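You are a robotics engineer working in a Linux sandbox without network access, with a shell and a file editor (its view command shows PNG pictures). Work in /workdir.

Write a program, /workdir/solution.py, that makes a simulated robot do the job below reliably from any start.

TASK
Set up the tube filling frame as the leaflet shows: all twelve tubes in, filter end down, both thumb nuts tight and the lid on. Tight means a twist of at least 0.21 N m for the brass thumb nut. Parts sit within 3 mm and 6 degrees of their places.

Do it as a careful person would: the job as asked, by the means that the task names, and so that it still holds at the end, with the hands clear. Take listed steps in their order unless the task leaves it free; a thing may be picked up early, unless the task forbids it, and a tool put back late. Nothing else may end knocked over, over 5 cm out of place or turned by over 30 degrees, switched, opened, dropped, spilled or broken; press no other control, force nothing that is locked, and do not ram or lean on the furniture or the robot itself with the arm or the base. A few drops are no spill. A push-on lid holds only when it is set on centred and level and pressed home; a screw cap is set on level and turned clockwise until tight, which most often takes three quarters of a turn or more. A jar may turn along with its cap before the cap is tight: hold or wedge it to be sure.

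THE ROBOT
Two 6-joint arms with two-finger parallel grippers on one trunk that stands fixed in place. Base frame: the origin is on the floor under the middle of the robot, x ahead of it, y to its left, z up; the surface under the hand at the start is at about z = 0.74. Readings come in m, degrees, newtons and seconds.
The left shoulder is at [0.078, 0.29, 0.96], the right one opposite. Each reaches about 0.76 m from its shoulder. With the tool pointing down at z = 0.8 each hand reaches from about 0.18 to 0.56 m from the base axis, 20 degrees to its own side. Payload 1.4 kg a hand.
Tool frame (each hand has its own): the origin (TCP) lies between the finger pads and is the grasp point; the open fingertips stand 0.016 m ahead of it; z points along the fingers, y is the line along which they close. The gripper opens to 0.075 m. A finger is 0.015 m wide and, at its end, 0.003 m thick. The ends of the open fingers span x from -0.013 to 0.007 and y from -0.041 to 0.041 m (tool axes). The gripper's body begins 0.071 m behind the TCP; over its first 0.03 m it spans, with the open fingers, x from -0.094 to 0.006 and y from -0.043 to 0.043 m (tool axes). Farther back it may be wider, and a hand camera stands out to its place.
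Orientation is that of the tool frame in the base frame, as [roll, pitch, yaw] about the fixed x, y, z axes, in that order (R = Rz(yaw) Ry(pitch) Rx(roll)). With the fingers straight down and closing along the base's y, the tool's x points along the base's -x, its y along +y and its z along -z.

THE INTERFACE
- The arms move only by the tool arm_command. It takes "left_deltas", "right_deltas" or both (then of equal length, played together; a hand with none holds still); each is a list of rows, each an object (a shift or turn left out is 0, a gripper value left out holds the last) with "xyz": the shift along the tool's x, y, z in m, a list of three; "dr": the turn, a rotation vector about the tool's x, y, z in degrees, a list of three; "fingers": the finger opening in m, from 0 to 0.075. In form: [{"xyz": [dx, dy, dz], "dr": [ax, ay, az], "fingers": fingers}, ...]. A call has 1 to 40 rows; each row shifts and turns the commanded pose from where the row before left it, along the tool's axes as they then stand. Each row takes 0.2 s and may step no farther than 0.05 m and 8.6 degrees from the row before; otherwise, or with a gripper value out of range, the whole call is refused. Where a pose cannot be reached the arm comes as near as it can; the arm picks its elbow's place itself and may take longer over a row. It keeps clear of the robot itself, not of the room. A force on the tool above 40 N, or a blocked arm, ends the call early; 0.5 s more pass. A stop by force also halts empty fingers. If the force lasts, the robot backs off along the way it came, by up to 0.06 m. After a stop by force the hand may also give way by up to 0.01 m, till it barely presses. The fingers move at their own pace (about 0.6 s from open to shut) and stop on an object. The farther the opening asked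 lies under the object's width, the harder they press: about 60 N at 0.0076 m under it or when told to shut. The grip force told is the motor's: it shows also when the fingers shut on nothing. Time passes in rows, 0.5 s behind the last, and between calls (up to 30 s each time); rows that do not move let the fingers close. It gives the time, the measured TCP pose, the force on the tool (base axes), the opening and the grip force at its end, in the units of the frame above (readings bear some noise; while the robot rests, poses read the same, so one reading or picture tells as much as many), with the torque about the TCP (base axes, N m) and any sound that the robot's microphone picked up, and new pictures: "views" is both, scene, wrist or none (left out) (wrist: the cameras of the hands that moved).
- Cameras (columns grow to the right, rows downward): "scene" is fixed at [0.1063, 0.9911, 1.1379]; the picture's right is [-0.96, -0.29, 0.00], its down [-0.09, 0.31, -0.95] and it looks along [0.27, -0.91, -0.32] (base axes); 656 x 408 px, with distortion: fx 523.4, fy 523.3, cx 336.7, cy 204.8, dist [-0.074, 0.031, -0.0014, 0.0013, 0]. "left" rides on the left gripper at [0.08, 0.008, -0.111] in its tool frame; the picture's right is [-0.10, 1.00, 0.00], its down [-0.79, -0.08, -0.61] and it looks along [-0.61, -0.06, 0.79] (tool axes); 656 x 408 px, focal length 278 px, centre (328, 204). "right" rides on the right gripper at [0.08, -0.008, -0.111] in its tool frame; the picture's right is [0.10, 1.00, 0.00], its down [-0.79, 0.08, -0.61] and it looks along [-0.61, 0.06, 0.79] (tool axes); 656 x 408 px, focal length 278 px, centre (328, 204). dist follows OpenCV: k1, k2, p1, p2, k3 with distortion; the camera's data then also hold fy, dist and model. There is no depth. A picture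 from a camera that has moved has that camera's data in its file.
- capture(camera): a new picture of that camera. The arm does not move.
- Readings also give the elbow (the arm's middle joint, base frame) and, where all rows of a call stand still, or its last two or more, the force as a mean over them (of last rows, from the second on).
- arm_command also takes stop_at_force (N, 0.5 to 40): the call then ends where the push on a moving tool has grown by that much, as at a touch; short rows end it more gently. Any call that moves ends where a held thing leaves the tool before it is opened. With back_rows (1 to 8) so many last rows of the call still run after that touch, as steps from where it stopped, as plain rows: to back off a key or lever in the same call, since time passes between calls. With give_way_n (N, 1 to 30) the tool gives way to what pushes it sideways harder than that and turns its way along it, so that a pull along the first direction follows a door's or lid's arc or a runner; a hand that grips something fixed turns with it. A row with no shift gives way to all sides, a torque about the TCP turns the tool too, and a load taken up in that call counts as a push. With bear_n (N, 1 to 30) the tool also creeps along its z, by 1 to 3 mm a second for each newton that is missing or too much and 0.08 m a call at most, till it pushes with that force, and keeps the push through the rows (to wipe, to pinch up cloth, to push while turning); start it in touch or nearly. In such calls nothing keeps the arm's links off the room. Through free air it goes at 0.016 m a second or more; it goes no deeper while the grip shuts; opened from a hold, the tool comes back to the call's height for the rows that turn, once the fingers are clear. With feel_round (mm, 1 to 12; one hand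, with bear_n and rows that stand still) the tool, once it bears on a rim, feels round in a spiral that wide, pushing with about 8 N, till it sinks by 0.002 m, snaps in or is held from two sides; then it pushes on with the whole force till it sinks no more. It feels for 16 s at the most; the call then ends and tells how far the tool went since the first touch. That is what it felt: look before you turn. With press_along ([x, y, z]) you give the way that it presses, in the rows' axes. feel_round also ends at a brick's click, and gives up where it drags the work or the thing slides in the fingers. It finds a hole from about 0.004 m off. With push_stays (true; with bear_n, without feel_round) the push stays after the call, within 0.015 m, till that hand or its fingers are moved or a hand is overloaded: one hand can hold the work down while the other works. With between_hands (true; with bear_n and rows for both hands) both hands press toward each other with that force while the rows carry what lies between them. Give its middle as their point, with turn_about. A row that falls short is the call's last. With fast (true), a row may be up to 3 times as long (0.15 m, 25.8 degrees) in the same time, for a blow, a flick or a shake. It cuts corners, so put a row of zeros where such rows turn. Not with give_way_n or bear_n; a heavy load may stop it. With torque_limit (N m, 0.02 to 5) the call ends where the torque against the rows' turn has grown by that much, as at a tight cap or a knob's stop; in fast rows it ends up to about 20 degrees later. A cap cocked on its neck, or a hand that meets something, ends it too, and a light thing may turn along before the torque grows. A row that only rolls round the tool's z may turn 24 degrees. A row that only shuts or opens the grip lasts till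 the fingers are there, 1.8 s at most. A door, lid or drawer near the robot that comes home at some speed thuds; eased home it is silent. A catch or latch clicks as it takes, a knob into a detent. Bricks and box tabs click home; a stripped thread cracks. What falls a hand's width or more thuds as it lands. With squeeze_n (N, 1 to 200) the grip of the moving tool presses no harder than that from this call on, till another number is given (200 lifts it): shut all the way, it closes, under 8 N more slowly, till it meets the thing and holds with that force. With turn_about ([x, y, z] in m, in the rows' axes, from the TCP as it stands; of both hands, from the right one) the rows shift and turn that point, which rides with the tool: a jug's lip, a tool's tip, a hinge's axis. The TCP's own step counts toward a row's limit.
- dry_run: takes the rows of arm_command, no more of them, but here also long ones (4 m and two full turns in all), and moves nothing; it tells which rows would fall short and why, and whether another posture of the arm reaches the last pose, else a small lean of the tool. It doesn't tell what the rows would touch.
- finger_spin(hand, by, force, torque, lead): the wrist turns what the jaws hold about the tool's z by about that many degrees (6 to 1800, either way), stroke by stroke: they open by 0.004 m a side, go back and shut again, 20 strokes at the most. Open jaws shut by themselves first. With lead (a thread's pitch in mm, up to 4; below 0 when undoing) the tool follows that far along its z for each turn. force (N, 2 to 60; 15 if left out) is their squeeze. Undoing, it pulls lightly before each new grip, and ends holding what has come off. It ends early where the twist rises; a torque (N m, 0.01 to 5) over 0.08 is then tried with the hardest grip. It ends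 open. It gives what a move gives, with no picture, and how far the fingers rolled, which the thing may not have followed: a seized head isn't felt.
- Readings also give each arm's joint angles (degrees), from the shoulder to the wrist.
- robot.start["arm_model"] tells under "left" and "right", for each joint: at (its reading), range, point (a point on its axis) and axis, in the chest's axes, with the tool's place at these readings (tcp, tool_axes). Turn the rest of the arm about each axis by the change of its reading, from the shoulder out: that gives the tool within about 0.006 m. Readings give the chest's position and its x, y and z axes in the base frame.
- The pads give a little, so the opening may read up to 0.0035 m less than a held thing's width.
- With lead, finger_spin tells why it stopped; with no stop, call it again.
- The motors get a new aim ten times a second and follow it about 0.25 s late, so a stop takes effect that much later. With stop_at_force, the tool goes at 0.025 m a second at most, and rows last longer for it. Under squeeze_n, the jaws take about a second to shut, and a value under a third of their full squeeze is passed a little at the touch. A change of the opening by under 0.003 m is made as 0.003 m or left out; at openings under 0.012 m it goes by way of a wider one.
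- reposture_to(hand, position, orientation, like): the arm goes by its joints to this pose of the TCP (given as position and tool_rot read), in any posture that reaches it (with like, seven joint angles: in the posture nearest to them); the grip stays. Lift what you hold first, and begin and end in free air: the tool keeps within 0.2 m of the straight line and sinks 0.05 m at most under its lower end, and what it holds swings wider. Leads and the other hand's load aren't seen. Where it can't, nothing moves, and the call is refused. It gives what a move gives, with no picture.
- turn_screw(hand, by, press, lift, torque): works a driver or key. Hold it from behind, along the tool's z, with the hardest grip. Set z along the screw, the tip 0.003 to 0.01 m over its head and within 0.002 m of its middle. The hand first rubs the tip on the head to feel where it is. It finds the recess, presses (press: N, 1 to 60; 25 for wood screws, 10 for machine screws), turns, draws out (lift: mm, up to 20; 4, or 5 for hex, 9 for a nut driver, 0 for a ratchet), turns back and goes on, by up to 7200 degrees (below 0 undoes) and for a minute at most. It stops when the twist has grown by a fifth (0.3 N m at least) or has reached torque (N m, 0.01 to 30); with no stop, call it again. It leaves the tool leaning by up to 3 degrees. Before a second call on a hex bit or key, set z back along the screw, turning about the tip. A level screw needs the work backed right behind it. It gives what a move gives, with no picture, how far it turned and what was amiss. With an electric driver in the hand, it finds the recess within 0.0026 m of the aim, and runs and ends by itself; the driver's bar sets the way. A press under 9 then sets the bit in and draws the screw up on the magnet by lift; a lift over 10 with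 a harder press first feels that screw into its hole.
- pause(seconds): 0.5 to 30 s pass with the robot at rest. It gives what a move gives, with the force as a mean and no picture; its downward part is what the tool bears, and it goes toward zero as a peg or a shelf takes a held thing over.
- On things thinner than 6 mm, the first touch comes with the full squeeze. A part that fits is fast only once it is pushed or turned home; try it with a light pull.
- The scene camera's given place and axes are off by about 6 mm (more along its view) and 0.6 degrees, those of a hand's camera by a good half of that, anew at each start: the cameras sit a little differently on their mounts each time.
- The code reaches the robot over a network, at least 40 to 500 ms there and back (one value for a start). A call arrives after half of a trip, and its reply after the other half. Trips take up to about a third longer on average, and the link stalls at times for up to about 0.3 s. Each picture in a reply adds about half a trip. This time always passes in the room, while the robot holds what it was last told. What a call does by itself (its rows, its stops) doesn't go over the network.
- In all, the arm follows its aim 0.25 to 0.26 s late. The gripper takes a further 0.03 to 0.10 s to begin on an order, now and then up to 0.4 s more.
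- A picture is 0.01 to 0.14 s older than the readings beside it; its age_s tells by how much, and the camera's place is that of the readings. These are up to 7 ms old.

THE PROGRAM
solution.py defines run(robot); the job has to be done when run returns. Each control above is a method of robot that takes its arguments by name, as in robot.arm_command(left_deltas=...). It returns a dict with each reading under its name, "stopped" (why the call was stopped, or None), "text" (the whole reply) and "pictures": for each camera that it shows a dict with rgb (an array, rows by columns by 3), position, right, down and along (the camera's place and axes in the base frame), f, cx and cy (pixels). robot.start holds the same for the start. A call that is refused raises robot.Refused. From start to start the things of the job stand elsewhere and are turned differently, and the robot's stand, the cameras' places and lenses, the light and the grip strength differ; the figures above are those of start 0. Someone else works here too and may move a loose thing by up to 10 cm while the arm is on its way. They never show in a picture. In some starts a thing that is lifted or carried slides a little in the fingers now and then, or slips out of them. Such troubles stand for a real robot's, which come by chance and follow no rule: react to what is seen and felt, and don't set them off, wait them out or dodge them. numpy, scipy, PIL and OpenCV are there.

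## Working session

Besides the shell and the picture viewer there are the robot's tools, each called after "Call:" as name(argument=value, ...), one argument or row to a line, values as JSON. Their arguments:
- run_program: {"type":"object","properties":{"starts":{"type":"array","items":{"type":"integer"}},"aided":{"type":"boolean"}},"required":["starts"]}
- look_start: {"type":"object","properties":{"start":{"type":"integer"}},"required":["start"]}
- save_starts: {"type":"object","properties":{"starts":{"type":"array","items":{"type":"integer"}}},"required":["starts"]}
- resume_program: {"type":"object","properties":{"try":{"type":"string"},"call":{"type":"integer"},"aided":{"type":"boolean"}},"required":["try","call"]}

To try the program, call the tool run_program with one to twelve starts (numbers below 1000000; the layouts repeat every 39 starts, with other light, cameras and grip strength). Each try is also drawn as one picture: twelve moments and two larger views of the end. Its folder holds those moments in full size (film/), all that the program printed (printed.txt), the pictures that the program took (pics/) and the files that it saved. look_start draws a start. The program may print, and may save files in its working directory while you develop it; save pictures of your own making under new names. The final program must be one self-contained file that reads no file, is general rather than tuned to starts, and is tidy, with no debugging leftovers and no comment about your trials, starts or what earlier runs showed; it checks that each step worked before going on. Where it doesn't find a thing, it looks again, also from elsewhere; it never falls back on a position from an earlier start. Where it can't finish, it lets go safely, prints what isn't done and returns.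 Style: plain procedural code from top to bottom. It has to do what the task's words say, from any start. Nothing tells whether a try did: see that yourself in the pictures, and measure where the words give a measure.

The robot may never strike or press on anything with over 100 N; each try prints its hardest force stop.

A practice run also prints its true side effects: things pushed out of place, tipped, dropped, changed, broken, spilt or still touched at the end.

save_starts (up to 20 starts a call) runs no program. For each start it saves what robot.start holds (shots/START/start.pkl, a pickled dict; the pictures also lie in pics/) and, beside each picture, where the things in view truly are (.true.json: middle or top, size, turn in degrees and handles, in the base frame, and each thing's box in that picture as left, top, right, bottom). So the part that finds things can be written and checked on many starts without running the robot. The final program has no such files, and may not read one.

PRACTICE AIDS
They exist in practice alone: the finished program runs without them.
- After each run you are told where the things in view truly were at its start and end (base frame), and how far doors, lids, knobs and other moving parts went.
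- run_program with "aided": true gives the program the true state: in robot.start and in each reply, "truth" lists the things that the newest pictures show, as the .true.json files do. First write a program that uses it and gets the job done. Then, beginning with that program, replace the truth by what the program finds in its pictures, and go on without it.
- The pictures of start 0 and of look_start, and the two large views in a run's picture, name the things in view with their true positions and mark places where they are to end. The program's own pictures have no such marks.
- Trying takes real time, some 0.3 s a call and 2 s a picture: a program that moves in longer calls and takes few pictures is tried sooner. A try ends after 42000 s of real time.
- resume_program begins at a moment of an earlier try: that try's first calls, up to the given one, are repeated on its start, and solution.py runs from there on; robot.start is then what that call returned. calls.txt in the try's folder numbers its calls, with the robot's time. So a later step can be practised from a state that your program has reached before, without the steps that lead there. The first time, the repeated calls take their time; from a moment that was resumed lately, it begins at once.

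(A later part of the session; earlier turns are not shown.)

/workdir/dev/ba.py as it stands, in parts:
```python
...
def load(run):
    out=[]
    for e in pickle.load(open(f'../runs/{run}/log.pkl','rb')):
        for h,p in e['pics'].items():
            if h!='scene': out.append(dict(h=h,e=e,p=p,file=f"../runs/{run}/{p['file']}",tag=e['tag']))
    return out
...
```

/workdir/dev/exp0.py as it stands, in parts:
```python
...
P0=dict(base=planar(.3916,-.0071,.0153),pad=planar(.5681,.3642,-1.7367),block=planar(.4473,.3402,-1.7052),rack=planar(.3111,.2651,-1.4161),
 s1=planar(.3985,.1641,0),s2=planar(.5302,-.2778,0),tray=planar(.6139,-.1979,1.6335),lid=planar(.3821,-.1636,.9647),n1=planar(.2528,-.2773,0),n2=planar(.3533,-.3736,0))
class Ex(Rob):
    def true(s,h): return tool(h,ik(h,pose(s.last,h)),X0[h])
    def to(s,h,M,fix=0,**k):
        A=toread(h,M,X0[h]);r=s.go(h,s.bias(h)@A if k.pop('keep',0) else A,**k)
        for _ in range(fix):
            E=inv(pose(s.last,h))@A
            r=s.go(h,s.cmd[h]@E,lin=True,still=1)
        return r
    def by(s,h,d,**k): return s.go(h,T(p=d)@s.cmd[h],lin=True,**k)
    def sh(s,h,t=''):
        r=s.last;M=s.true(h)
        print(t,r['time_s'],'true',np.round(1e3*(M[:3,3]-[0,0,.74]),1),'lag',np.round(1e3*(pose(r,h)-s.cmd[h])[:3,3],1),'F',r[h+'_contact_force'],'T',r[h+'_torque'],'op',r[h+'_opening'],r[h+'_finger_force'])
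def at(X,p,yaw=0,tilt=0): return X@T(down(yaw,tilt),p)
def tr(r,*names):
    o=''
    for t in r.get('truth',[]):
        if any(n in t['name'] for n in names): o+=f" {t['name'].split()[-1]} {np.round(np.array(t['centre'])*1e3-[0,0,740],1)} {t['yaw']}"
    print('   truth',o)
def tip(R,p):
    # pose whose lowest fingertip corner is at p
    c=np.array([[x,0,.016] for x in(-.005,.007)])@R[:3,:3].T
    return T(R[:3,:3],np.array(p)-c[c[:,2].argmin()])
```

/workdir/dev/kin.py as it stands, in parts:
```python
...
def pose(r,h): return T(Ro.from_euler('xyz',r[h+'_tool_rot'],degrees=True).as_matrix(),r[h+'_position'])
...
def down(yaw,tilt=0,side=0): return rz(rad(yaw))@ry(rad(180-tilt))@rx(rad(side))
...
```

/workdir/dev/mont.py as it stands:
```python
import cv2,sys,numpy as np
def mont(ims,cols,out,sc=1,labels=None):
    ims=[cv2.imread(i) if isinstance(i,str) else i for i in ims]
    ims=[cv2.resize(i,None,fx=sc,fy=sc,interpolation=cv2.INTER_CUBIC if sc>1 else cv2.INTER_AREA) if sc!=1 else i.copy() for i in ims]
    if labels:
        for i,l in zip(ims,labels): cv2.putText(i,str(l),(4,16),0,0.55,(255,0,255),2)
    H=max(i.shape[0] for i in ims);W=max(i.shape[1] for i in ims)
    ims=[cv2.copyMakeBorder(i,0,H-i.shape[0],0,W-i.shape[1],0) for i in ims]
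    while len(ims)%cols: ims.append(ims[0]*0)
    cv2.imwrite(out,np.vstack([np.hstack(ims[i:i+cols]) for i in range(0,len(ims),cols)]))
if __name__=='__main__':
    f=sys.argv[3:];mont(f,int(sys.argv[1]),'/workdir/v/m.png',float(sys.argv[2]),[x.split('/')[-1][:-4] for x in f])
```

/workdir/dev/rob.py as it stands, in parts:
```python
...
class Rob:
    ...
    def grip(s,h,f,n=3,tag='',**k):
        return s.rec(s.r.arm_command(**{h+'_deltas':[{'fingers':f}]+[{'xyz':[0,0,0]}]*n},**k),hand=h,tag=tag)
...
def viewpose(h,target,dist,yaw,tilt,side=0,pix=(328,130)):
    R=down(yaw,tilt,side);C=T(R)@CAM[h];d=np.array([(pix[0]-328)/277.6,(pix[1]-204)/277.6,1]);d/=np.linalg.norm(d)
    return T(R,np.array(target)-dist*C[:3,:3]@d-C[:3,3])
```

Call:
run_program(
  starts=[0],
  aided=true,
)

```text
start 0: the program ran to its end; ended at 56 s after 38 calls; force stops 0; side effects: none; picture: runs/012_start0/film.png
truly, at the start (base frame, m): filling frame base middle [0.391, -0.006, 0.816], turned -179.0 degrees; red rubber pad middle [0.568, 0.364, 0.744], turned -100.0 degrees; white tube block middle [0.447, 0.34, 0.755], turned -98.0 degrees; cork-tipped tube middle [0.317, 0.347, 0.796], turned -81.0 degrees; cork-tipped tube middle [0.322, 0.315, 0.796], turned -81.0 degrees; cork-tipped tube middle [0.326, 0.284, 0.796], turned -81.0 degrees; cork-tipped tube middle [0.331, 0.252, 0.796], turned -81.0 degrees; cork-tipped tube middle [0.336, 0.221, 0.796], turned -81.0 degrees; cork-tipped tube middle [0.341, 0.189, 0.796], turned -81.0 degrees; cork-tipped tube middle [0.281, 0.342, 0.796], turned -81.0 degrees; cork-tipped tube middle [0.286, 0.31, 0.796], turned -81.0 degrees; cork-tipped tube middle [0.291, 0.278, 0.796], turned -81.0 degrees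; cork-tipped tube middle [0.296, 0.247, 0.796], turned -81.0 degrees; cork-tipped tube middle [0.301, 0.215, 0.796], turned -81.0 degrees; cork-tipped tube middle [0.306, 0.183, 0.796], turned -81.0 degrees; black sleeve middle [0.399, 0.164, 0.775], turned 71.0 degrees
truly, at the end (base frame, m): filling frame base middle [0.39, -0.005, 0.816], turned -180.0 degrees; red rubber pad middle [0.571, 0.361, 0.744], turned -98.0 degrees; white tube block middle [0.448, 0.34, 0.755], turned -97.0 degrees; cork-tipped tube middle [0.317, 0.347, 0.796], turned -81.0 degrees; cork-tipped tube middle [0.322, 0.315, 0.796], turned -81.0 degrees; cork-tipped tube middle [0.326, 0.284, 0.796], turned -81.0 degrees; cork-tipped tube middle [0.331, 0.252, 0.796], turned -81.0 degrees; cork-tipped tube middle [0.336, 0.221, 0.796], turned -81.0 degrees; cork-tipped tube middle [0.341, 0.189, 0.796], turned -81.0 degrees; cork-tipped tube middle [0.281, 0.342, 0.796], turned -81.0 degrees; cork-tipped tube middle [0.286, 0.31, 0.796], turned -81.0 degrees; cork-tipped tube middle [0.291, 0.278, 0.796], turned -81.0 degrees; cork-tipped tube middle [0.296, 0.247, 0.796], turned -81.0 degrees; cork-tipped tube middle [0.301, 0.215, 0.796], turned -81.0 degrees; cork-tipped tube middle [0.306, 0.183, 0.796], turned -81.0 degrees; black sleeve middle [0.399, 0.164, 0.775], turned 71.0 degrees
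.] -100.0
dragy 17.5 true [560.6 269.   19.6] lag [-40.3  23.3   8.3] F [-16.8, 5.0, 33.4] T [0.02, 0.35, 0.0] op 0.0 46.2
   truth  pad [568. 364.   4.] -100.0
dragy 19.1 true [560.8 266.6  19.5] lag [-40.1  35.7   8.5] F [-13.0, 6.5, 31.6] T [0.11, 0.51, -0.02] op 0.0 45.7
   truth  pad [568. 364.   4.] -100.0
above 25.2 true [429.4 246.2  55.4] lag [-0.8  2.5  0.7] F [0.2, 0.6, 1.7] T [0.02, 0.01, -0.07] op 0.0 46.3
press 26.6 true [430.1 246.4  47.1] lag [-0.2  2.6  0.4] F [-2.4, 0.3, 1.2] T [0.07, 0.07, -0.03] op 0.0 46.3
press 28.0 true [430.  246.1  44.7] lag [-0.3  2.3  6. ] F [4.5, 0.8, 13.7] T [0.02, 0.15, -0.01] op 0.0 45.6
press 29.4 true [428.2 246.5  42.3] lag [-2.1  2.7 11.5] F [1.0, 0.3, 25.8] T [-0.03, 0.08, 0.02] op 0.0 46.4
drag 30.9 true [431.1 247.6  43.2] lag [-11.5   3.9  12.2] F [-1.5, 0.7, 23.9] T [0.06, -0.14, 0.03] op 0.0 46.5
   truth  block [447. 340.  15.] -98.0
drag 32.6 true [432.9 248.1  43.4] lag [-22.1   4.5  12.1] F [-4.3, 0.6, 20.3] T [0.03, -0.09, 0.02] op 0.0 46.1
   truth  block [447. 340.  15.] -98.0
drag 34.3 true [434.7 248.4  44. ] lag [-32.6   4.8  12.5] F [-8.2, 1.1, 18.1] T [0.06, -0.04, 0.02] op 0.0 46.0
   truth  block [447. 340.  15.] -98.0
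at 40.5 true [279.6  -8.5 124.6] lag [ 0.1 -2.1  1. ] F [-2.0, -2.4, 0.6] T [-0.07, -0.02, -0.02] op 0.0304 0.1
grip 42.1 true [279.4  -7.6 124.6] lag [ 0.  -1.2  1. ] F [-1.5, -2.6, 1.9] T [0.17, -0.13, -0.04] op 0.0077 60.2
lift 43.5 true [280.4  -8.2 127.6] lag [ 1.  -1.8 -6. ] F [-5.1, -5.8, -14.2] T [0.17, 0.25, -0.04] op 0.0077 59.4
   truth  base [391.  -6.  76.] -179.0
lift 45.0 true [282.3  -6.3 133.4] lag [  2.9  -0.  -10.3] F [-0.1, -2.2, -17.1] T [0.16, 0.2, 0.01] op 0.0077 60.4
   truth  base [393.  -5.  79.] -180.0
lift 46.4 true [286.   -4.7 141.3] lag [  6.6   1.5 -12.5] F [2.1, 1.8, -17.0] T [0.09, 0.3, 0.03] op 0.0077 59.9
   truth  base [395.  -4.  83.] 180.0
lift 47.9 true [290.   -3.4 149.5] lag [ 10.7   2.7 -14.4] F [1.9, 0.5, -18.4] T [0.11, 0.25, 0.0] op 0.0077 60.4
   truth  base [398.  -3.  87.] 180.0
lower 49.4 true [288.6  -4.6 145.6] lag [ 9.2  1.5 -8.3] F [4.1, 3.8, -11.5] T [0.05, -0.13, 0.0] op 0.0077 59.5
lower 50.8 true [285.   -6.4 137.4] lag [ 5.6 -0.2 -6.4] F [2.7, 2.6, -10.2] T [0.07, -0.16, 0.02] op 0.0077 60.2
lower 52.2 true [282.   -6.7 130.3] lag [ 2.6 -0.4 -3.5] F [-2.5, 1.1, -9.9] T [-0.01, -0.16, 0.01] op 0.0077 59.7
lower 53.5 true [280.2  -6.3 125.4] lag [0.8 0.1 1.7] F [3.1, 3.9, 5.7] T [-0.22, -0.02, 0.01] op 0.0077 59.5
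```

```bash
cd /workdir && head -16 runs/012_start0/printed.txt; cd runs/012_start0; python3 ../../dev/mont.py 2 1 p000_left.png p003_left.png p007_left.png p009_left.png
```

```text
above 5.0 true [553.3 274.6  35.1] lag [-1.8 -0.6  1.1] F [-4.2, 0.1, 1.7] T [-0.07, 0.03, 0.0] op 0.0 46.1
   truth  pad [568. 364.   4.] -100.0 block [447. 340.  15.] -98.0
press 6.5 true [554.8 274.1  28.1] lag [-0.3 -1.2  2.1] F [-0.5, 0.4, 2.3] T [-0.03, 0.05, 0.0] op 0.0 45.9
press 7.8 true [554.7 274.6  23.1] lag [-0.4 -0.7  5.1] F [-9.1, 0.3, 11.6] T [-0.07, 0.04, 0.03] op 0.0 45.9
press 9.2 true [554.3 273.9  21. ] lag [-0.8 -1.4 10.9] F [-7.1, 1.8, 23.2] T [-0.05, 0.21, 0.02] op 0.0 45.9
drag 10.8 true [556.4 275.3  19.9] lag [-13.9  -0.    9.3] F [-13.4, 0.6, 30.2] T [-0.09, 0.28, 0.06] op 0.0 46.0
   truth  pad [568. 364.   4.] -100.0
drag 12.5 true [557.8 276.2  19.1] lag [-27.7   0.9   7.9] F [-13.9, 0.8, 32.5] T [-0.05, 0.28, 0.04] op 0.0 46.2
   truth  pad [568. 364.   4.] -100.0
drag 14.2 true [560.  275.8  18.4] lag [-40.8   0.5   6.7] F [-16.1, 0.7, 33.6] T [-0.07, 0.34, 0.02] op 0.0 45.7
   truth  pad [568. 364.   4.] -100.0
dragy 15.8 true [560.  271.7  18.8] lag [-40.8  11.2   7.3] F [-15.9, 1.9, 33.4] T [-0.03, 0.38, 0.0] op 0.0 46.3
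   truth  pad [568. 364.   4.] -100.0
dragy 17.5 true [560.6 269.   19.6] lag [-40.3  23.3   8.3] F [-16.8, 5.0, 33.4] T [0.02, 0.35, 0.0] op 0.0 46.2
   truth  pad [568. 364.   4.] -100.0
dragy 19.1 true [560.8 266.6  19.5] lag [-40.1  35.7   8.5] F [-13.0, 6.5, 31.6] T [0.11, 0.51, -0.02] op 0.0 45.7
```

View /workdir/v/m.png

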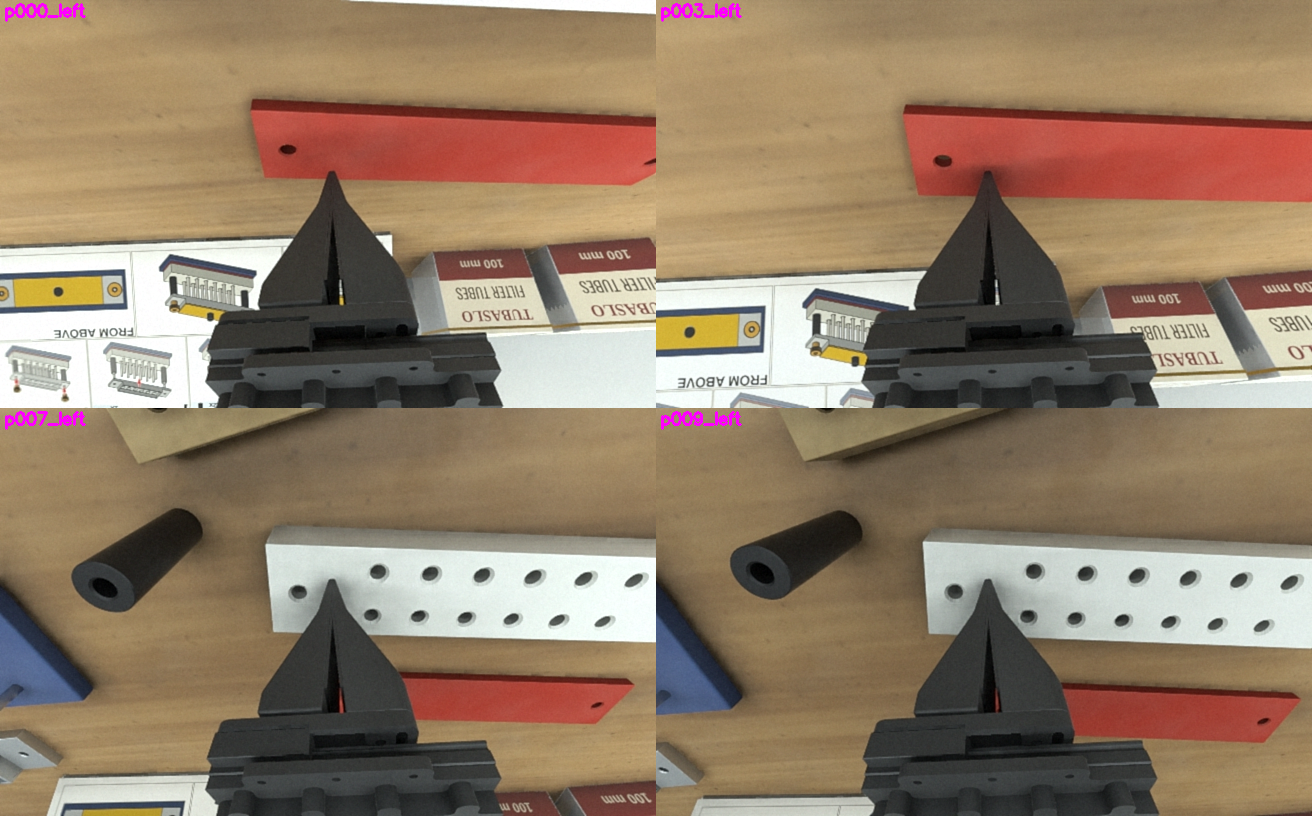

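```bash
cd /workdir
cat > solution.py <<'E'
import sys;sys.path.insert(0,'/workdir/dev')
from exp0 import *
def run(robot):
    R=Ex(robot);h='left';P=P0['pad']
    def bear(d,n=2,**k):
        return R.by(h,d,v=.003,bear_n=n,press_along=list(R.cmd[h][:3,:3].T@[0,0,-1]),views='wrist',**k)
    p=tp(P,np.array([.09,0,.008]))
    O=down(0,25)
    R.to(h,T(p=(0,0,.15))@tip(O,p),fingers=0)
    r=R.to(h,T(p=(0,0,.002))@tip(O,p),lin=True,fix=1);R.sh(h,'above')
    r=bear((0,0,0),still=10);R.sh(h,'bear');print(r['text'].split('chest')[0].split('right_elbow')[1])
    for i in range(2):
        r=bear((.02,0,0));R.sh(h,'drag');tr(r,'pad')
    for i in range(2):
        r=bear((-.025,0,0));R.sh(h,'back');tr(r,'pad')
    r=bear((0,-.03,0));R.sh(h,'dragy');tr(r,'pad')
    R.by(h,(0,0,.17));R.sh(h,'up')
    K=P0['block'];p=tp(K,np.array([.095,0,.03]));O=down(0,0)
    R.cmd[h]=pose(R.last,h)
    R.to(h,T(p=(0,0,.1))@tip(O,p))
    r=R.to(h,T(p=(0,0,.002))@tip(O,p),lin=True,fix=1);R.sh(h,'above')
    r=bear((0,0,0),still=10);R.sh(h,'bear')
    for i in range(2):
        r=bear((.025,0,0));R.sh(h,'drag');tr(r,'block')
    R.by(h,(0,0,.15));R.sh(h,'up')
E
```

```text
(no output)
```

Call:
run_program(
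  starts=[0],
  aided=true,
)

```text
start 0: the program ran to its end; ended at 36 s after 17 calls; force stops 0; side effects: none; picture: runs/013_start0/film.png
truly, at the start (base frame, m): filling frame base middle [0.391, -0.006, 0.816], turned -179.0 degrees; red rubber pad middle [0.568, 0.364, 0.744], turned -100.0 degrees; white tube block middle [0.447, 0.34, 0.755], turned -98.0 degrees; cork-tipped tube middle [0.317, 0.347, 0.796], turned -81.0 degrees; cork-tipped tube middle [0.322, 0.315, 0.796], turned -81.0 degrees; cork-tipped tube middle [0.326, 0.284, 0.796], turned -81.0 degrees; cork-tipped tube middle [0.331, 0.252, 0.796], turned -81.0 degrees; cork-tipped tube middle [0.336, 0.221, 0.796], turned -81.0 degrees; cork-tipped tube middle [0.341, 0.189, 0.796], turned -81.0 degrees; cork-tipped tube middle [0.281, 0.342, 0.796], turned -81.0 degrees; cork-tipped tube middle [0.286, 0.31, 0.796], turned -81.0 degrees; cork-tipped tube middle [0.291, 0.278, 0.796], turned -81.0 degrees; cork-tipped tube middle [0.296, 0.247, 0.796], turned -81.0 degrees; cork-tipped tube middle [0.301, 0.215, 0.796], turned -81.0 degrees; cork-tipped tube middle [0.306, 0.183, 0.796], turned -81.0 degrees; black sleeve middle [0.399, 0.164, 0.775], turned 71.0 degrees
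truly, at the end (base frame, m): filling frame base middle [0.391, -0.006, 0.816], turned -179.0 degrees; red rubber pad middle [0.559, 0.361, 0.744], turned -105.0 degrees; white tube block middle [0.456, 0.339, 0.755], turned -92.0 degrees; cork-tipped tube middle [0.317, 0.347, 0.796], turned -81.0 degrees; cork-tipped tube middle [0.322, 0.315, 0.796], turned -81.0 degrees; cork-tipped tube middle [0.326, 0.284, 0.796], turned -81.0 degrees; cork-tipped tube middle [0.331, 0.252, 0.796], turned -81.0 degrees; cork-tipped tube middle [0.336, 0.221, 0.796], turned -81.0 degrees; cork-tipped tube middle [0.341, 0.189, 0.796], turned -81.0 degrees; cork-tipped tube middle [0.281, 0.342, 0.796], turned -81.0 degrees; cork-tipped tube middle [0.286, 0.31, 0.796], turned -81.0 degrees; cork-tipped tube middle [0.291, 0.278, 0.796], turned -81.0 degrees; cork-tipped tube middle [0.296, 0.247, 0.796], turned -81.0 degrees; cork-tipped tube middle [0.301, 0.215, 0.796], turned -81.0 degrees; cork-tipped tube middle [0.306, 0.183, 0.796], turned -81.0 degrees; black sleeve middle [0.399, 0.164, 0.775], turned 71.0 degrees
above 5.1 true [552.8 275.   25.2] lag [-2.8 -0.1 -0.3] F [-6.0, 1.0, 2.0] T [-0.06, 0.04, 0.03] op 0.0 45.5
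bear 7.9 true [553.7 274.4  24.6] lag [-1.9 -0.7 -0.9] F [-0.6, 0.4, 4.5] T [-0.05, 0.03, 0.03] op 0.0 46.4
: [0.1511, -0.2402, 1.2088]
left joints allow a turn about the tool's z of: [120.0, -110.0]

drag 10.1 true [573.2 274.5  24.5] lag [-2.4 -0.7 -0.8] F [-6.8, -0.1, 3.7] T [-0.05, 0.02, 0.04] op 0.0 46.3
   truth  pad [568. 364.   4.] -99.0
drag 12.4 true [595.7 274.7  19.6] lag [ 0.1 -0.6 -5.5] F [-6.9, -0.8, 1.2] T [-0.06, -0.06, 0.05] op 0.0 46.0
   truth  pad [568. 364.   4.] -99.0
back 15.1 true [589.5 273.4  16.1] lag [19.  -1.9 -8.2] F [6.9, 0.0, 2.2] T [-0.03, -0.01, 0.03] op 0.0 46.7
   truth  pad [568. 364.   4.] -99.0
back 17.7 true [575.2 273.1  14.1] lag [29.7 -2.2 -9.8] F [6.6, 0.4, 4.9] T [-0.03, -0.01, -0.02] op 0.0 45.8
   truth  pad [566. 364.   4.] -101.0
dragy 20.8 true [568.9 257.7  14.8] lag [23.3 11.8 -9.1] F [1.2, 4.9, 5.3] T [0.02, -0.06, -0.06] op 0.0 46.3
   truth  pad [563. 363.   4.] -102.0
up 22.6 true [545.2 247.2 169.4] lag [  0.    2.2 -25.6] F [-0.1, -0.3, -2.3] T [0.05, -0.04, -0.03] op 0.0 46.3
above 26.6 true [429.1 245.3  48.3] lag [-4.8 -0.7  5.4] F [-4.6, 1.1, 0.5] T [0.05, 0.0, -0.07] op 0.0 45.9
bear 29.4 true [430.  244.8  45.4] lag [-3.9 -1.2  2.5] F [-3.2, 0.6, 3.1] T [0.06, -0.03, -0.07] op 0.0 45.5
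drag 32.1 true [449.4 244.9  45.4] lag [-9.6 -1.1  2.4] F [-6.9, 0.1, 4.2] T [0.07, -0.04, 0.0] op 0.0 46.2
   truth  block [451. 340.  15.] -95.0
drag 34.8 true [476.  244.5  45.6] lag [-8.1 -1.5  2.6] F [-7.2, -0.1, 3.6] T [0.02, -0.05, 0.04] op 0.0 45.6
   truth  block [456. 339.  15.] -92.0
up 36.4 true [485.1 244.6 191.5] lag [ 1.4 -0.6 -1.2] F [-7.4, 0.4, -1.4] T [0.03, -0.01, 0.0] op 0.0 45.8
```

```bash
cd /workdir
cat > solution.py <<'E'
import sys;sys.path.insert(0,'/workdir/dev')
from exp0 import *
def run(robot):
    R=Ex(robot);h='left';P=P0['pad'];B=P0['base']
    R.go('right',viewpose('right',(0.39,0,0.89),0.24,90,45,pix=(328,110)),fingers=0)
    R.to(h,T(p=(-.03,0,0))@at(P,(0,0,.12),180),fingers=.075)
    R.to(h,at(P,(0,0,.04),180),lin=True,fix=1,views='wrist');R.sh(h,'above')
    R.to(h,at(P,(0,0,.018),180),lin=True,fix=1);R.sh(h,'at')
    R.grip(h,0,views='wrist',squeeze_n=40);R.sh(h,'grip')
    R.by(h,(-.01,0,.06));R.by(h,(-.03,0,.1),views='wrist');R.sh(h,'up')
    R.to(h,at(B,(0,0,.18),0),fix=2,views='wrist');R.sh(h,'over');R.rec(robot.capture(camera='right'))
    for i in range(4):
        R.by(h,(0,0,-.005),v=.002);R.sh(h,'down');R.rec(robot.capture(camera='right'))
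E
```

```text
(no output)
```

Call:
run_program(
  starts=[0],
)

```text
start 0: the program ran to its end; ended at 28 s after 21 calls; force stops 0; side effects: hw pad is still touched; picture: runs/014_start0/film.png
truly, at the start (base frame, m): filling frame base middle [0.391, -0.006, 0.816], turned -179.0 degrees; red rubber pad middle [0.568, 0.364, 0.744], turned -100.0 degrees; white tube block middle [0.447, 0.34, 0.755], turned -98.0 degrees; cork-tipped tube middle [0.317, 0.347, 0.796], turned -81.0 degrees; cork-tipped tube middle [0.322, 0.315, 0.796], turned -81.0 degrees; cork-tipped tube middle [0.326, 0.284, 0.796], turned -81.0 degrees; cork-tipped tube middle [0.331, 0.252, 0.796], turned -81.0 degrees; cork-tipped tube middle [0.336, 0.221, 0.796], turned -81.0 degrees; cork-tipped tube middle [0.341, 0.189, 0.796], turned -81.0 degrees; cork-tipped tube middle [0.281, 0.342, 0.796], turned -81.0 degrees; cork-tipped tube middle [0.286, 0.31, 0.796], turned -81.0 degrees; cork-tipped tube middle [0.291, 0.278, 0.796], turned -81.0 degrees; cork-tipped tube middle [0.296, 0.247, 0.796], turned -81.0 degrees; cork-tipped tube middle [0.301, 0.215, 0.796], turned -81.0 degrees; cork-tipped tube middle [0.306, 0.183, 0.796], turned -81.0 degrees; black sleeve middle [0.399, 0.164, 0.775], turned 71.0 degrees
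truly, at the end (base frame, m): filling frame base middle [0.391, -0.006, 0.816], turned -179.0 degrees; red rubber pad middle [0.391, -0.006, 0.889], turned -179.0 degrees; white tube block middle [0.447, 0.34, 0.755], turned -98.0 degrees; cork-tipped tube middle [0.317, 0.347, 0.796], turned -81.0 degrees; cork-tipped tube middle [0.322, 0.315, 0.796], turned -81.0 degrees; cork-tipped tube middle [0.326, 0.284, 0.796], turned -81.0 degrees; cork-tipped tube middle [0.331, 0.252, 0.796], turned -81.0 degrees; cork-tipped tube middle [0.336, 0.221, 0.796], turned -81.0 degrees; cork-tipped tube middle [0.341, 0.189, 0.796], turned -81.0 degrees; cork-tipped tube middle [0.281, 0.342, 0.796], turned -81.0 degrees; cork-tipped tube middle [0.286, 0.31, 0.796], turned -81.0 degrees; cork-tipped tube middle [0.291, 0.278, 0.796], turned -81.0 degrees; cork-tipped tube middle [0.296, 0.247, 0.796], turned -81.0 degrees; cork-tipped tube middle [0.301, 0.215, 0.796], turned -81.0 degrees; cork-tipped tube middle [0.306, 0.183, 0.796], turned -81.0 degrees; black sleeve middle [0.399, 0.164, 0.775], turned 71.0 degrees
above 9.1 true [570.5 363.6  39.9] lag [ 0.9 -2.4 -0.1] F [-4.0, -1.3, 1.7] T [-0.02, 0.0, -0.02] op 0.0751 0.0
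at 11.1 true [570.4 363.9  17.3] lag [ 1.3 -0.5  1. ] F [-8.0, -0.3, 2.1] T [-0.03, -0.07, -0.02] op 0.0751 0.1
grip 13.4 true [570.  364.1  16.7] lag [ 0.9 -0.3  0.4] F [7.0, 2.5, 4.3] T [-0.05, 0.24, -0.14] op 0.0533 34.1
up 16.1 true [530.5 361.8 172.4] lag [ 1.7 -2.  -4.1] F [-0.6, -0.8, -3.8] T [-0.04, -0.06, 0.04] op 0.0533 34.2
over 21.3 true [392.7  -7.5 182.7] lag [ 0.6 -0.8 -1.1] F [-5.5, 3.7, -3.1] T [0.01, -0.1, 0.07] op 0.0533 34.1
down 22.8 true [392.4  -6.3 177.4] lag [ 0.2  0.4 -1.4] F [3.0, -3.2, 0.1] T [0.02, -0.03, 0.05] op 0.0533 34.3
down 24.4 true [392.8  -6.1 170.1] lag [ 0.6  0.5 -3.8] F [5.7, -4.4, 0.4] T [0.05, 0.01, 0.05] op 0.0533 34.2
down 25.9 true [392.3  -6.4 167.4] lag [ 0.1  0.2 -1.4] F [6.7, -4.4, 3.7] T [0.04, -0.04, 0.11] op 0.0533 34.6
down 28.0 true [391.6  -7.3 160.8] lag [-0.6 -0.9 -3. ] F [-1.9, 1.7, -5.0] T [-0.05, -0.01, 0.07] op 0.0556 37.0
```

```bash
cd /workdir/runs/014_start0; ls; python3 ../../dev/mont.py 2 1 p000_left.png p003_left.png p004_right.png p008_right.png
```

```text
calls.txt
film
film.png
log.pkl
p000_left.png
p001_left.png
p002_left.png
p003_left.png
p004_right.png
p005_right.png
p006_right.png
p007_right.png
p008_right.png
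pics
printed.txt
solution.py
```

View /workdir/v/m.png

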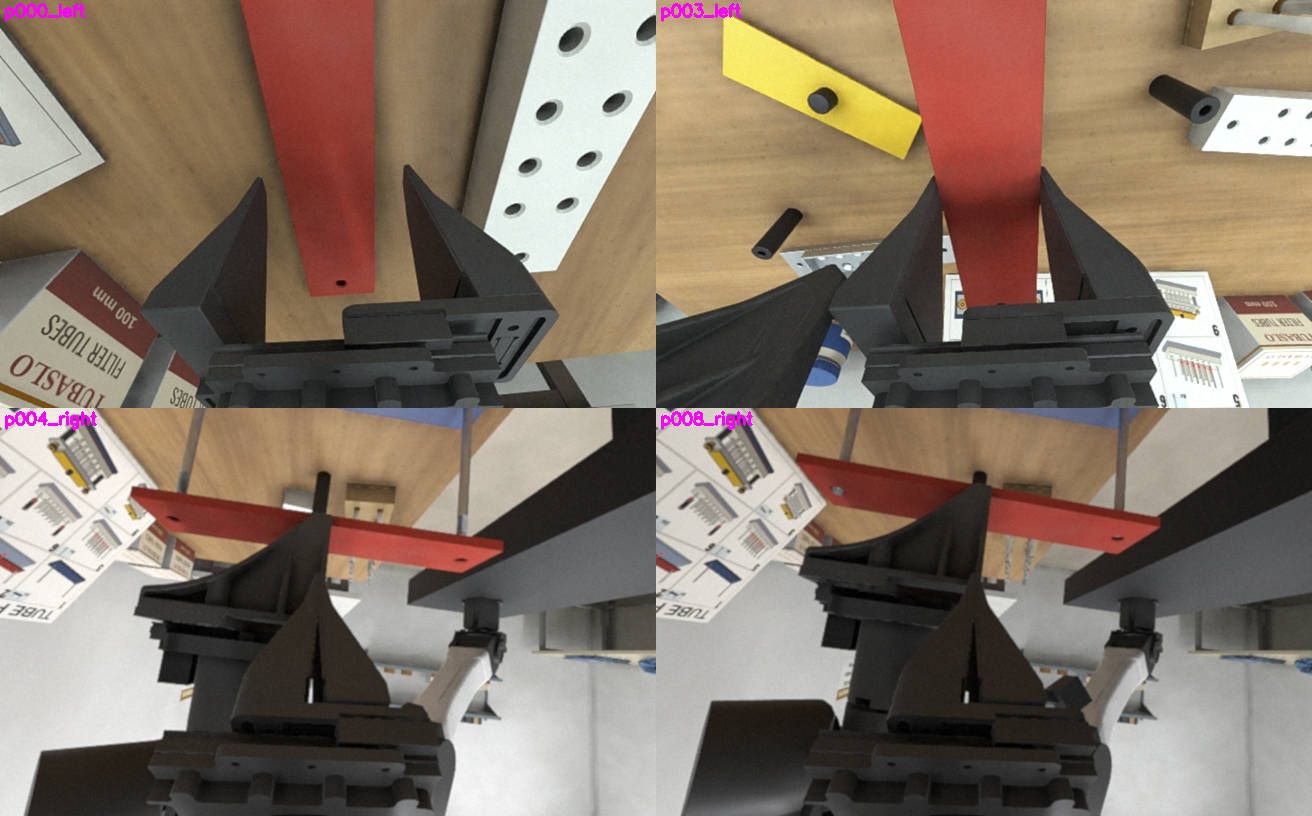

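```bash
cd /workdir && tail -3 runs/014_start0/calls.txt | cut -c1-200; cat >> dev/exp0.py <<'E'
def resume(robot,run,i=-1):
    R=Ex(robot);L=pickle.load(open(f'/workdir/runs/{run}/log.pkl','rb'));R.cmd=L[i]['cmd'];R.last=[e for e in L[:len(L)+i+1 if i<0 else i+1] if 'left_position' in e][-1];return R
E
cat > solution.py <<'E'
import sys;sys.path.insert(0,'/workdir/dev')
from exp0 import *
def run(robot):
    R=resume(robot,'014_start0');h='left';P=P0['pad'];B=P0['base'];K=P0['block']
    for z in(.12,.08,.05,.04,.033):
        R.to(h,at(B,(-.003,0,z),0),lin=True,v=.01);R.sh(h,'down')
    R.rec(robot.capture(camera='right'))
    R.grip(h,.072);R.sh(h,'open')
    R.to(h,at(B,(-.003,0,.19),0),lin=True,v=.02)
    R.to(h,at(K,(0,0,.15),180),fingers=.075)
    R.to(h,at(K,(0,0,.06),180),lin=True,fix=1)
    R.to(h,at(K,(0,0,.022),180),lin=True,fix=1);R.sh(h,'at')
    R.grip(h,0,squeeze_n=60);R.sh(h,'grip')
    R.by(h,(0,0,.03),v=.01);R.sh(h,'lift');R.by(h,(0,0,-.01),v=.01);R.sh(h,'lower')
    R.by(h,(0,0,.14));R.sh(h,'up')
    R.to(h,at(B,(0,0,.183),0),fix=2);R.sh(h,'over');R.rec(robot.capture(camera='right'))
    for i in range(4):
        R.by(h,(0,0,-.005),v=.002);R.sh(h,'down')
    R.rec(robot.capture(camera='right'))
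E
```

```text
19 26.0 s capture
20 28.0 s arm_command
21 28.1 s capture
```

Call:
resume_program(
  try="014_start0",
  call=21,
)

```text
start 0: the program ran to its end; ended at 60 s after 26 calls; force stops 0; side effects: hw block is still touched; picture: runs/015_start0/film.png
truly, at the start (base frame, m): filling frame base middle [0.391, -0.006, 0.816], turned -179.0 degrees; red rubber pad middle [0.568, 0.364, 0.744], turned -100.0 degrees; white tube block middle [0.447, 0.34, 0.755], turned -98.0 degrees; cork-tipped tube middle [0.317, 0.347, 0.796], turned -81.0 degrees; cork-tipped tube middle [0.322, 0.315, 0.796], turned -81.0 degrees; cork-tipped tube middle [0.326, 0.284, 0.796], turned -81.0 degrees; cork-tipped tube middle [0.331, 0.252, 0.796], turned -81.0 degrees; cork-tipped tube middle [0.336, 0.221, 0.796], turned -81.0 degrees; cork-tipped tube middle [0.341, 0.189, 0.796], turned -81.0 degrees; cork-tipped tube middle [0.281, 0.342, 0.796], turned -81.0 degrees; cork-tipped tube middle [0.286, 0.31, 0.796], turned -81.0 degrees; cork-tipped tube middle [0.291, 0.278, 0.796], turned -81.0 degrees; cork-tipped tube middle [0.296, 0.247, 0.796], turned -81.0 degrees; cork-tipped tube middle [0.301, 0.215, 0.796], turned -81.0 degrees; cork-tipped tube middle [0.306, 0.183, 0.796], turned -81.0 degrees; black sleeve middle [0.399, 0.164, 0.775], turned 71.0 degrees
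truly, at the end (base frame, m): filling frame base middle [0.391, -0.006, 0.816], turned -179.0 degrees; red rubber pad middle [0.391, -0.006, 0.76], turned -179.0 degrees; white tube block middle [0.392, -0.007, 0.891], turned -179.0 degrees; cork-tipped tube middle [0.317, 0.347, 0.796], turned -81.0 degrees; cork-tipped tube middle [0.322, 0.315, 0.796], turned -81.0 degrees; cork-tipped tube middle [0.326, 0.284, 0.796], turned -81.0 degrees; cork-tipped tube middle [0.331, 0.252, 0.796], turned -81.0 degrees; cork-tipped tube middle [0.336, 0.221, 0.796], turned -81.0 degrees; cork-tipped tube middle [0.341, 0.189, 0.796], turned -81.0 degrees; cork-tipped tube middle [0.281, 0.342, 0.796], turned -81.0 degrees; cork-tipped tube middle [0.286, 0.31, 0.796], turned -81.0 degrees; cork-tipped tube middle [0.291, 0.278, 0.796], turned -81.0 degrees; cork-tipped tube middle [0.296, 0.247, 0.796], turned -81.0 degrees; cork-tipped tube middle [0.301, 0.215, 0.796], turned -81.0 degrees; cork-tipped tube middle [0.306, 0.183, 0.796], turned -81.0 degrees; black sleeve middle [0.399, 0.164, 0.775], turned 71.0 degrees
down 29.5 true [391.2  -7.4 132.9] lag [ 2.7 -0.  12.9] F [1.8, -0.7, -0.6] T [-0.02, 0.01, 0.0] op 0.0556 37.5
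down 30.3 true [391.2  -7.4 132.8] lag [ 2.8  0.5 52.8] F [2.5, -1.3, -0.9] T [0.0, 0.09, 0.01] op 0.0556 37.2
down 31.1 true [391.2  -7.4 132.8] lag [ 3.   0.8 82.8] F [1.3, -1.0, -1.7] T [0.0, 0.08, 0.04] op 0.0556 37.9
down 31.9 true [391.2  -7.4 132.8] lag [ 3.   1.  92.8] F [3.0, -1.1, -1.2] T [-0.01, 0.07, 0.04] op 0.0556 37.6
down 32.7 true [391.2  -7.4 132.8] lag [ 3.   1.  99.8] F [2.0, -0.7, -1.9] T [-0.01, 0.07, 0.02] op 0.0556 37.6
open 34.5 true [389.3  -6.6 130.9] lag [ 1.1  1.8 97.9] F [6.1, -4.7, -0.6] T [0.02, 0.05, 0.05] op 0.0716 0.1
at 43.3 true [448.7 338.9  21.3] lag [-0.6  0.6  6.2] F [-0.8, 0.3, 1.8] T [0.0, 0.02, -0.01] op 0.0751 0.1
grip 44.9 true [448.7 339.2  21.4] lag [-0.6  0.9  6.3] F [-1.3, 0.8, 2.1] T [0.0, 0.18, 0.02] op 0.056 59.3
lift 46.5 true [448.6 339.6  44.2] lag [-0.6  1.4 -0.9] F [0.3, 0.5, -7.2] T [-0.05, -0.05, 0.01] op 0.056 60.2
lower 47.7 true [449.8 340.1  40.2] lag [0.6 1.9 5.2] F [-0.6, -0.7, -1.2] T [-0.02, 0.04, 0.0] op 0.056 60.3
up 49.3 true [449.8 338.8 173.2] lag [ 1.1  0.9 -1.7] F [-0.9, 0.7, -5.4] T [-0.03, -0.04, -0.01] op 0.056 60.4
over 54.2 true [393.2  -8.3 182.9] lag [3.7 3.2 5.7] F [-5.9, 5.3, -6.6] T [0.01, 0.0, 0.04] op 0.056 60.4
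down 55.8 true [391.6  -7.  176.8] lag [2.  4.5 4.5] F [4.3, -2.6, -2.1] T [0.04, 0.01, 0.03] op 0.056 60.2
down 57.2 true [390.9  -8.  169.6] lag [1.3 3.3 2.3] F [7.7, -5.4, -1.5] T [-0.04, 0.01, 0.02] op 0.056 59.8
down 58.6 true [391.9  -8.3 164.3] lag [2.3 3.  2. ] F [7.4, -5.0, -2.3] T [0.0, 0.0, 0.03] op 0.056 60.1
down 60.0 true [391.9  -8.4 159.5] lag [2.3 2.8 2.2] F [7.6, -6.1, -2.0] T [0.04, -0.01, 0.03] op 0.056 59.2
```

```bash
cd /workdir/runs/015_start0 && python3 - <<'E'
import pickle
L=pickle.load(open('log.pkl','rb'))
for i,e in enumerate(L):
    t=[l for l in e['text'].split('\n') if not l.startswith(('left_','right_','chest','time_s')) and 'joints allow' not in l and 'picture' not in l]
    if t: print(i,t)
E
python3 ../../dev/mont.py 2 1 p000_right.png p002_right.png
```

```text
0 ['left hand out of reach, approached as far as the arm can: row 4 (row 4: the arm would meet the other arm; short by 0.005 m and 0.0 degrees)']
1 ['left hand out of reach, approached as far as the arm can: row 1 (row 1: the arm would meet the other arm; short by 0.008 m and 0.0 degrees)']
2 ['left hand out of reach, approached as far as the arm can: row 1 (row 1: the arm would meet the other arm; short by 0.008 m and 0.0 degrees)']
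3 ['left hand out of reach, approached as far as the arm can: row 1 (row 1: the arm would meet the other arm; short by 0.005 m and 0.0 degrees)']
4 ['left hand out of reach, approached as far as the arm can: row 1 (row 1: the arm would meet the other arm; short by 0.008 m and 0.0 degrees)']
5 ['taken']
6 ['heard: thud']
7 ['left hand out of reach, approached as far as the arm can: row 4 (row 4: joint 4 at its end (1 is at the shoulder); short by 0.016 m and 0.0 degrees)']
20 ['taken']
25 ['taken']
```

View /workdir/v/m.png

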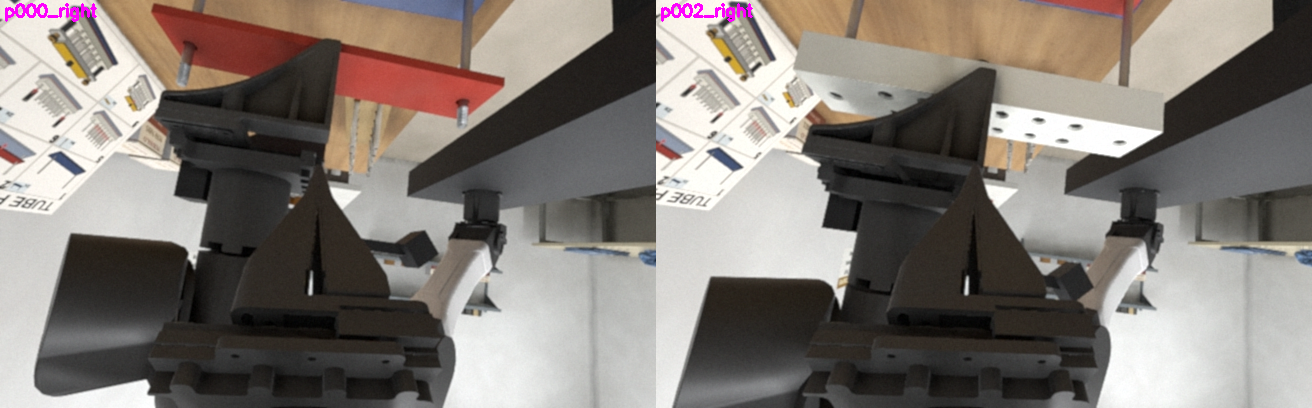

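```bash
cd /workdir
tail -1 runs/015_start0/calls.txt; cat > solution.py <<'E'
import sys;sys.path.insert(0,'/workdir/dev')
from exp0 import *
def run(robot):
    R=resume(robot,'015_start0');h='left';B=P0['base'];K=P0['rack']
    R.by('right',(0,-.08,0))
    R.cmd[h]=pose(R.last,h)
    for z in(.1,.06,.05,.044):
        R.to(h,at(B,(.001,0,z),0),lin=True,v=.01);R.sh(h,'down')
    R.rec(robot.capture(camera='right'))
    R.grip(h,.072);R.sh(h,'open')
    R.to(h,at(B,(0,0,.175),0),lin=True,v=.02)
    for j,sq in enumerate((2,4,8,16)):
        p=tp(K,np.array([(2.5-j)*.032,.018,.092]));O=down(0,20)
        R.to(h,T(O,p+[0,0,.1]),fingers=.02)
        R.to(h,T(O,p+[0,0,.035]),lin=True,fix=1,views='wrist')
        R.to(h,T(O,p),lin=True,fix=1);R.sh(h,'at')
        R.grip(h,0,squeeze_n=sq);R.sh(h,'grip')
        G=inv(R.true(h))@T(p=p-[0,0,.086])
        R.by(h,(0,0,.04),v=.01);R.by(h,(0,0,.09))
        D=T(rz(rad(-60)),tp(B,np.array([(-1.5+j)*.028,-.014,.052])))
        R.to(h,T(p=(0,0,.09))@D@inv(G))
        R.to(h,T(p=(0,0,.006))@D@inv(G),lin=True,fix=2,views='wrist');R.sh(h,'over')
        R.by(h,(0,0,-.012),v=.002);R.sh(h,'in');R.by(h,(0,0,-.02),v=.004,views='wrist');R.sh(h,'in')
        R.grip(h,.018);R.by(h,(0,0,.07),views='wrist')
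E
```

```text
47 60.1 s capture
```

Call:
resume_program(
  try="015_start0",
  call=47,
)

```text
start 0: the program ran to its end; ended at 175 s after 72 calls; force stops 0; side effects: none; picture: runs/016_start0/film.png
truly, at the start (base frame, m): filling frame base middle [0.391, -0.006, 0.816], turned -179.0 degrees; red rubber pad middle [0.568, 0.364, 0.744], turned -100.0 degrees; white tube block middle [0.447, 0.34, 0.755], turned -98.0 degrees; cork-tipped tube middle [0.317, 0.347, 0.796], turned -81.0 degrees; cork-tipped tube middle [0.322, 0.315, 0.796], turned -81.0 degrees; cork-tipped tube middle [0.326, 0.284, 0.796], turned -81.0 degrees; cork-tipped tube middle [0.331, 0.252, 0.796], turned -81.0 degrees; cork-tipped tube middle [0.336, 0.221, 0.796], turned -81.0 degrees; cork-tipped tube middle [0.341, 0.189, 0.796], turned -81.0 degrees; cork-tipped tube middle [0.281, 0.342, 0.796], turned -81.0 degrees; cork-tipped tube middle [0.286, 0.31, 0.796], turned -81.0 degrees; cork-tipped tube middle [0.291, 0.278, 0.796], turned -81.0 degrees; cork-tipped tube middle [0.296, 0.247, 0.796], turned -81.0 degrees; cork-tipped tube middle [0.301, 0.215, 0.796], turned -81.0 degrees; cork-tipped tube middle [0.306, 0.183, 0.796], turned -81.0 degrees; black sleeve middle [0.399, 0.164, 0.775], turned 71.0 degrees
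truly, at the end (base frame, m): filling frame base middle [0.391, -0.006, 0.816], turned -179.0 degrees; red rubber pad middle [0.391, -0.006, 0.76], turned -179.0 degrees; white tube block middle [0.391, -0.007, 0.779], turned -179.0 degrees; cork-tipped tube middle [0.317, 0.346, 0.796], turned -81.0 degrees; cork-tipped tube middle [0.322, 0.314, 0.796], turned -81.0 degrees; cork-tipped tube middle [0.447, -0.076, 0.744], turned -117.0 degrees; cork-tipped tube middle [0.43, -0.08, 0.744], turned 67.0 degrees; cork-tipped tube middle [0.391, -0.084, 0.758], turned 35.0 degrees; cork-tipped tube middle [0.35, -0.093, 0.75], turned -136.0 degrees; cork-tipped tube middle [0.282, 0.34, 0.796], turned -81.0 degrees; cork-tipped tube middle [0.286, 0.309, 0.796], turned -81.0 degrees; cork-tipped tube middle [0.291, 0.277, 0.796], turned -81.0 degrees; cork-tipped tube middle [0.296, 0.246, 0.796], turned -81.0 degrees; cork-tipped tube middle [0.301, 0.214, 0.796], turned -81.0 degrees; cork-tipped tube middle [0.306, 0.182, 0.796], turned -81.0 degrees; black sleeve middle [0.399, 0.164, 0.775], turned 71.0 degrees
0.0, -0.01] op 0.056 60.7
down 67.3 true [392.   -8.   48.4] lag [-0.5 -0.9  4.4] F [-0.1, 1.8, -1.5] T [0.06, -0.01, -0.03] op 0.056 60.4
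open 69.1 true [390.6  -8.5  47.8] lag [-2.  -1.4  3.8] F [-1.7, 2.2, -0.7] T [0.06, 0.0, 0.0] op 0.0718 0.1
at 77.7 true [340.8 187.4  91.6] lag [-2.3 -2.8  2.8] F [-0.2, -0.8, 1.5] T [-0.01, 0.06, 0.03] op 0.0202 0.0
grip 80.4 true [341.4 188.2  90.6] lag [-1.8 -2.   1.8] F [-2.9, 0.7, -0.1] T [-0.04, -0.02, -0.01] op 0.0074 6.6
over 89.9 true [348.2 -22.6 141.3] lag [-4.  -1.7  5.7] F [0.3, 0.2, 1.4] T [0.03, 0.05, 0.02] op 0.0074 6.1
in 92.1 true [352.5 -28.5 134.9] lag [ 0.3 -7.8 11.7] F [-0.5, -0.1, 6.3] T [0.03, 0.11, -0.02] op 0.0076 5.5
in 94.1 true [358.1 -34.8 117. ] lag [  5.9 -14.4  14.1] F [0.3, -1.7, 5.4] T [-0.01, 0.08, 0.05] op 0.0076 5.9
at 104.0 true [339.8 218.1  91.6] lag [  0.9  -5.3 -11.2] F [-3.4, 0.3, -0.3] T [-0.06, -0.06, -0.03] op 0.0185 0.0
grip 106.0 true [339.2 218.1  91.8] lag [  0.3  -5.3 -11. ] F [-1.0, 0.8, 0.0] T [-0.05, -0.05, -0.09] op 0.0076 3.7
over 115.1 true [377.8 -24.4 143.3] lag [-0.4 -1.5  8.4] F [-0.5, 1.5, -0.1] T [-0.08, -0.02, 0.02] op 0.0076 3.6
in 117.3 true [379.4 -27.1 134.2] lag [ 1.2 -4.4 11.5] F [-0.3, 0.6, 5.0] T [0.03, 0.09, 0.0] op 0.0077 4.9
in 119.3 true [381.9 -30.8 115.3] lag [ 3.6 -8.4 12.8] F [-0.6, 0.3, 4.7] T [0.01, 0.03, 0.03] op 0.0076 4.5
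at 129.6 true [334.3 250.6  89.3] lag [  2.2  -5.1 -16.4] F [-0.4, 0.5, -2.2] T [-0.05, -0.02, 0.0] op 0.0205 0.1
grip 131.8 true [334.3 251.9  90.8] lag [  2.2  -3.7 -14.9] F [-2.0, 0.4, 0.3] T [-0.02, -0.03, 0.04] op 0.007 11.6
over 141.1 true [406.5 -22.3 141.8] lag [-1.7 -3.3  9.1] F [-3.5, 3.6, -0.6] T [-0.05, 0.0, 0.0] op 0.0072 12.1
in 143.3 true [410.1 -26.6 133.9] lag [ 1.9 -7.8 13.5] F [0.3, -0.4, 5.9] T [0.01, 0.13, 0.01] op 0.0074 6.9
in 145.3 true [416.4 -36.9 117.3] lag [  8.1 -18.5  17.5] F [-3.1, 1.0, 6.4] T [-0.02, 0.1, 0.0] op 0.0074 6.9
at 155.6 true [331.4 281.6  92.3] lag [  3.8  -5.4 -16.2] F [-1.0, 0.7, -1.7] T [0.01, -0.06, -0.08] op 0.0184 0.1
grip 157.8 true [330.4 282.2  92.1] lag [  2.8  -4.8 -16.4] F [1.2, 0.3, 0.7] T [-0.03, -0.03, -0.1] op 0.0067 27.6
over 167.2 true [434.2 -24.2 145.2] lag [ 0.  -3.1 10.1] F [-5.7, 4.0, -1.5] T [-0.03, -0.02, 0.02] op 0.0068 28.6
in 169.4 true [437.6 -28.8 138.8] lag [ 3.4 -7.9 16.1] F [3.1, -2.2, 9.5] T [0.16, 0.19, 0.06] op 0.0068 28.7
in 171.4 true [447.8 -47.3 128.5] lag [ 13.6 -26.8  26.9] F [-0.4, -2.2, 11.8] T [0.13, 0.18, 0.04] op 0.0068 29.1
```

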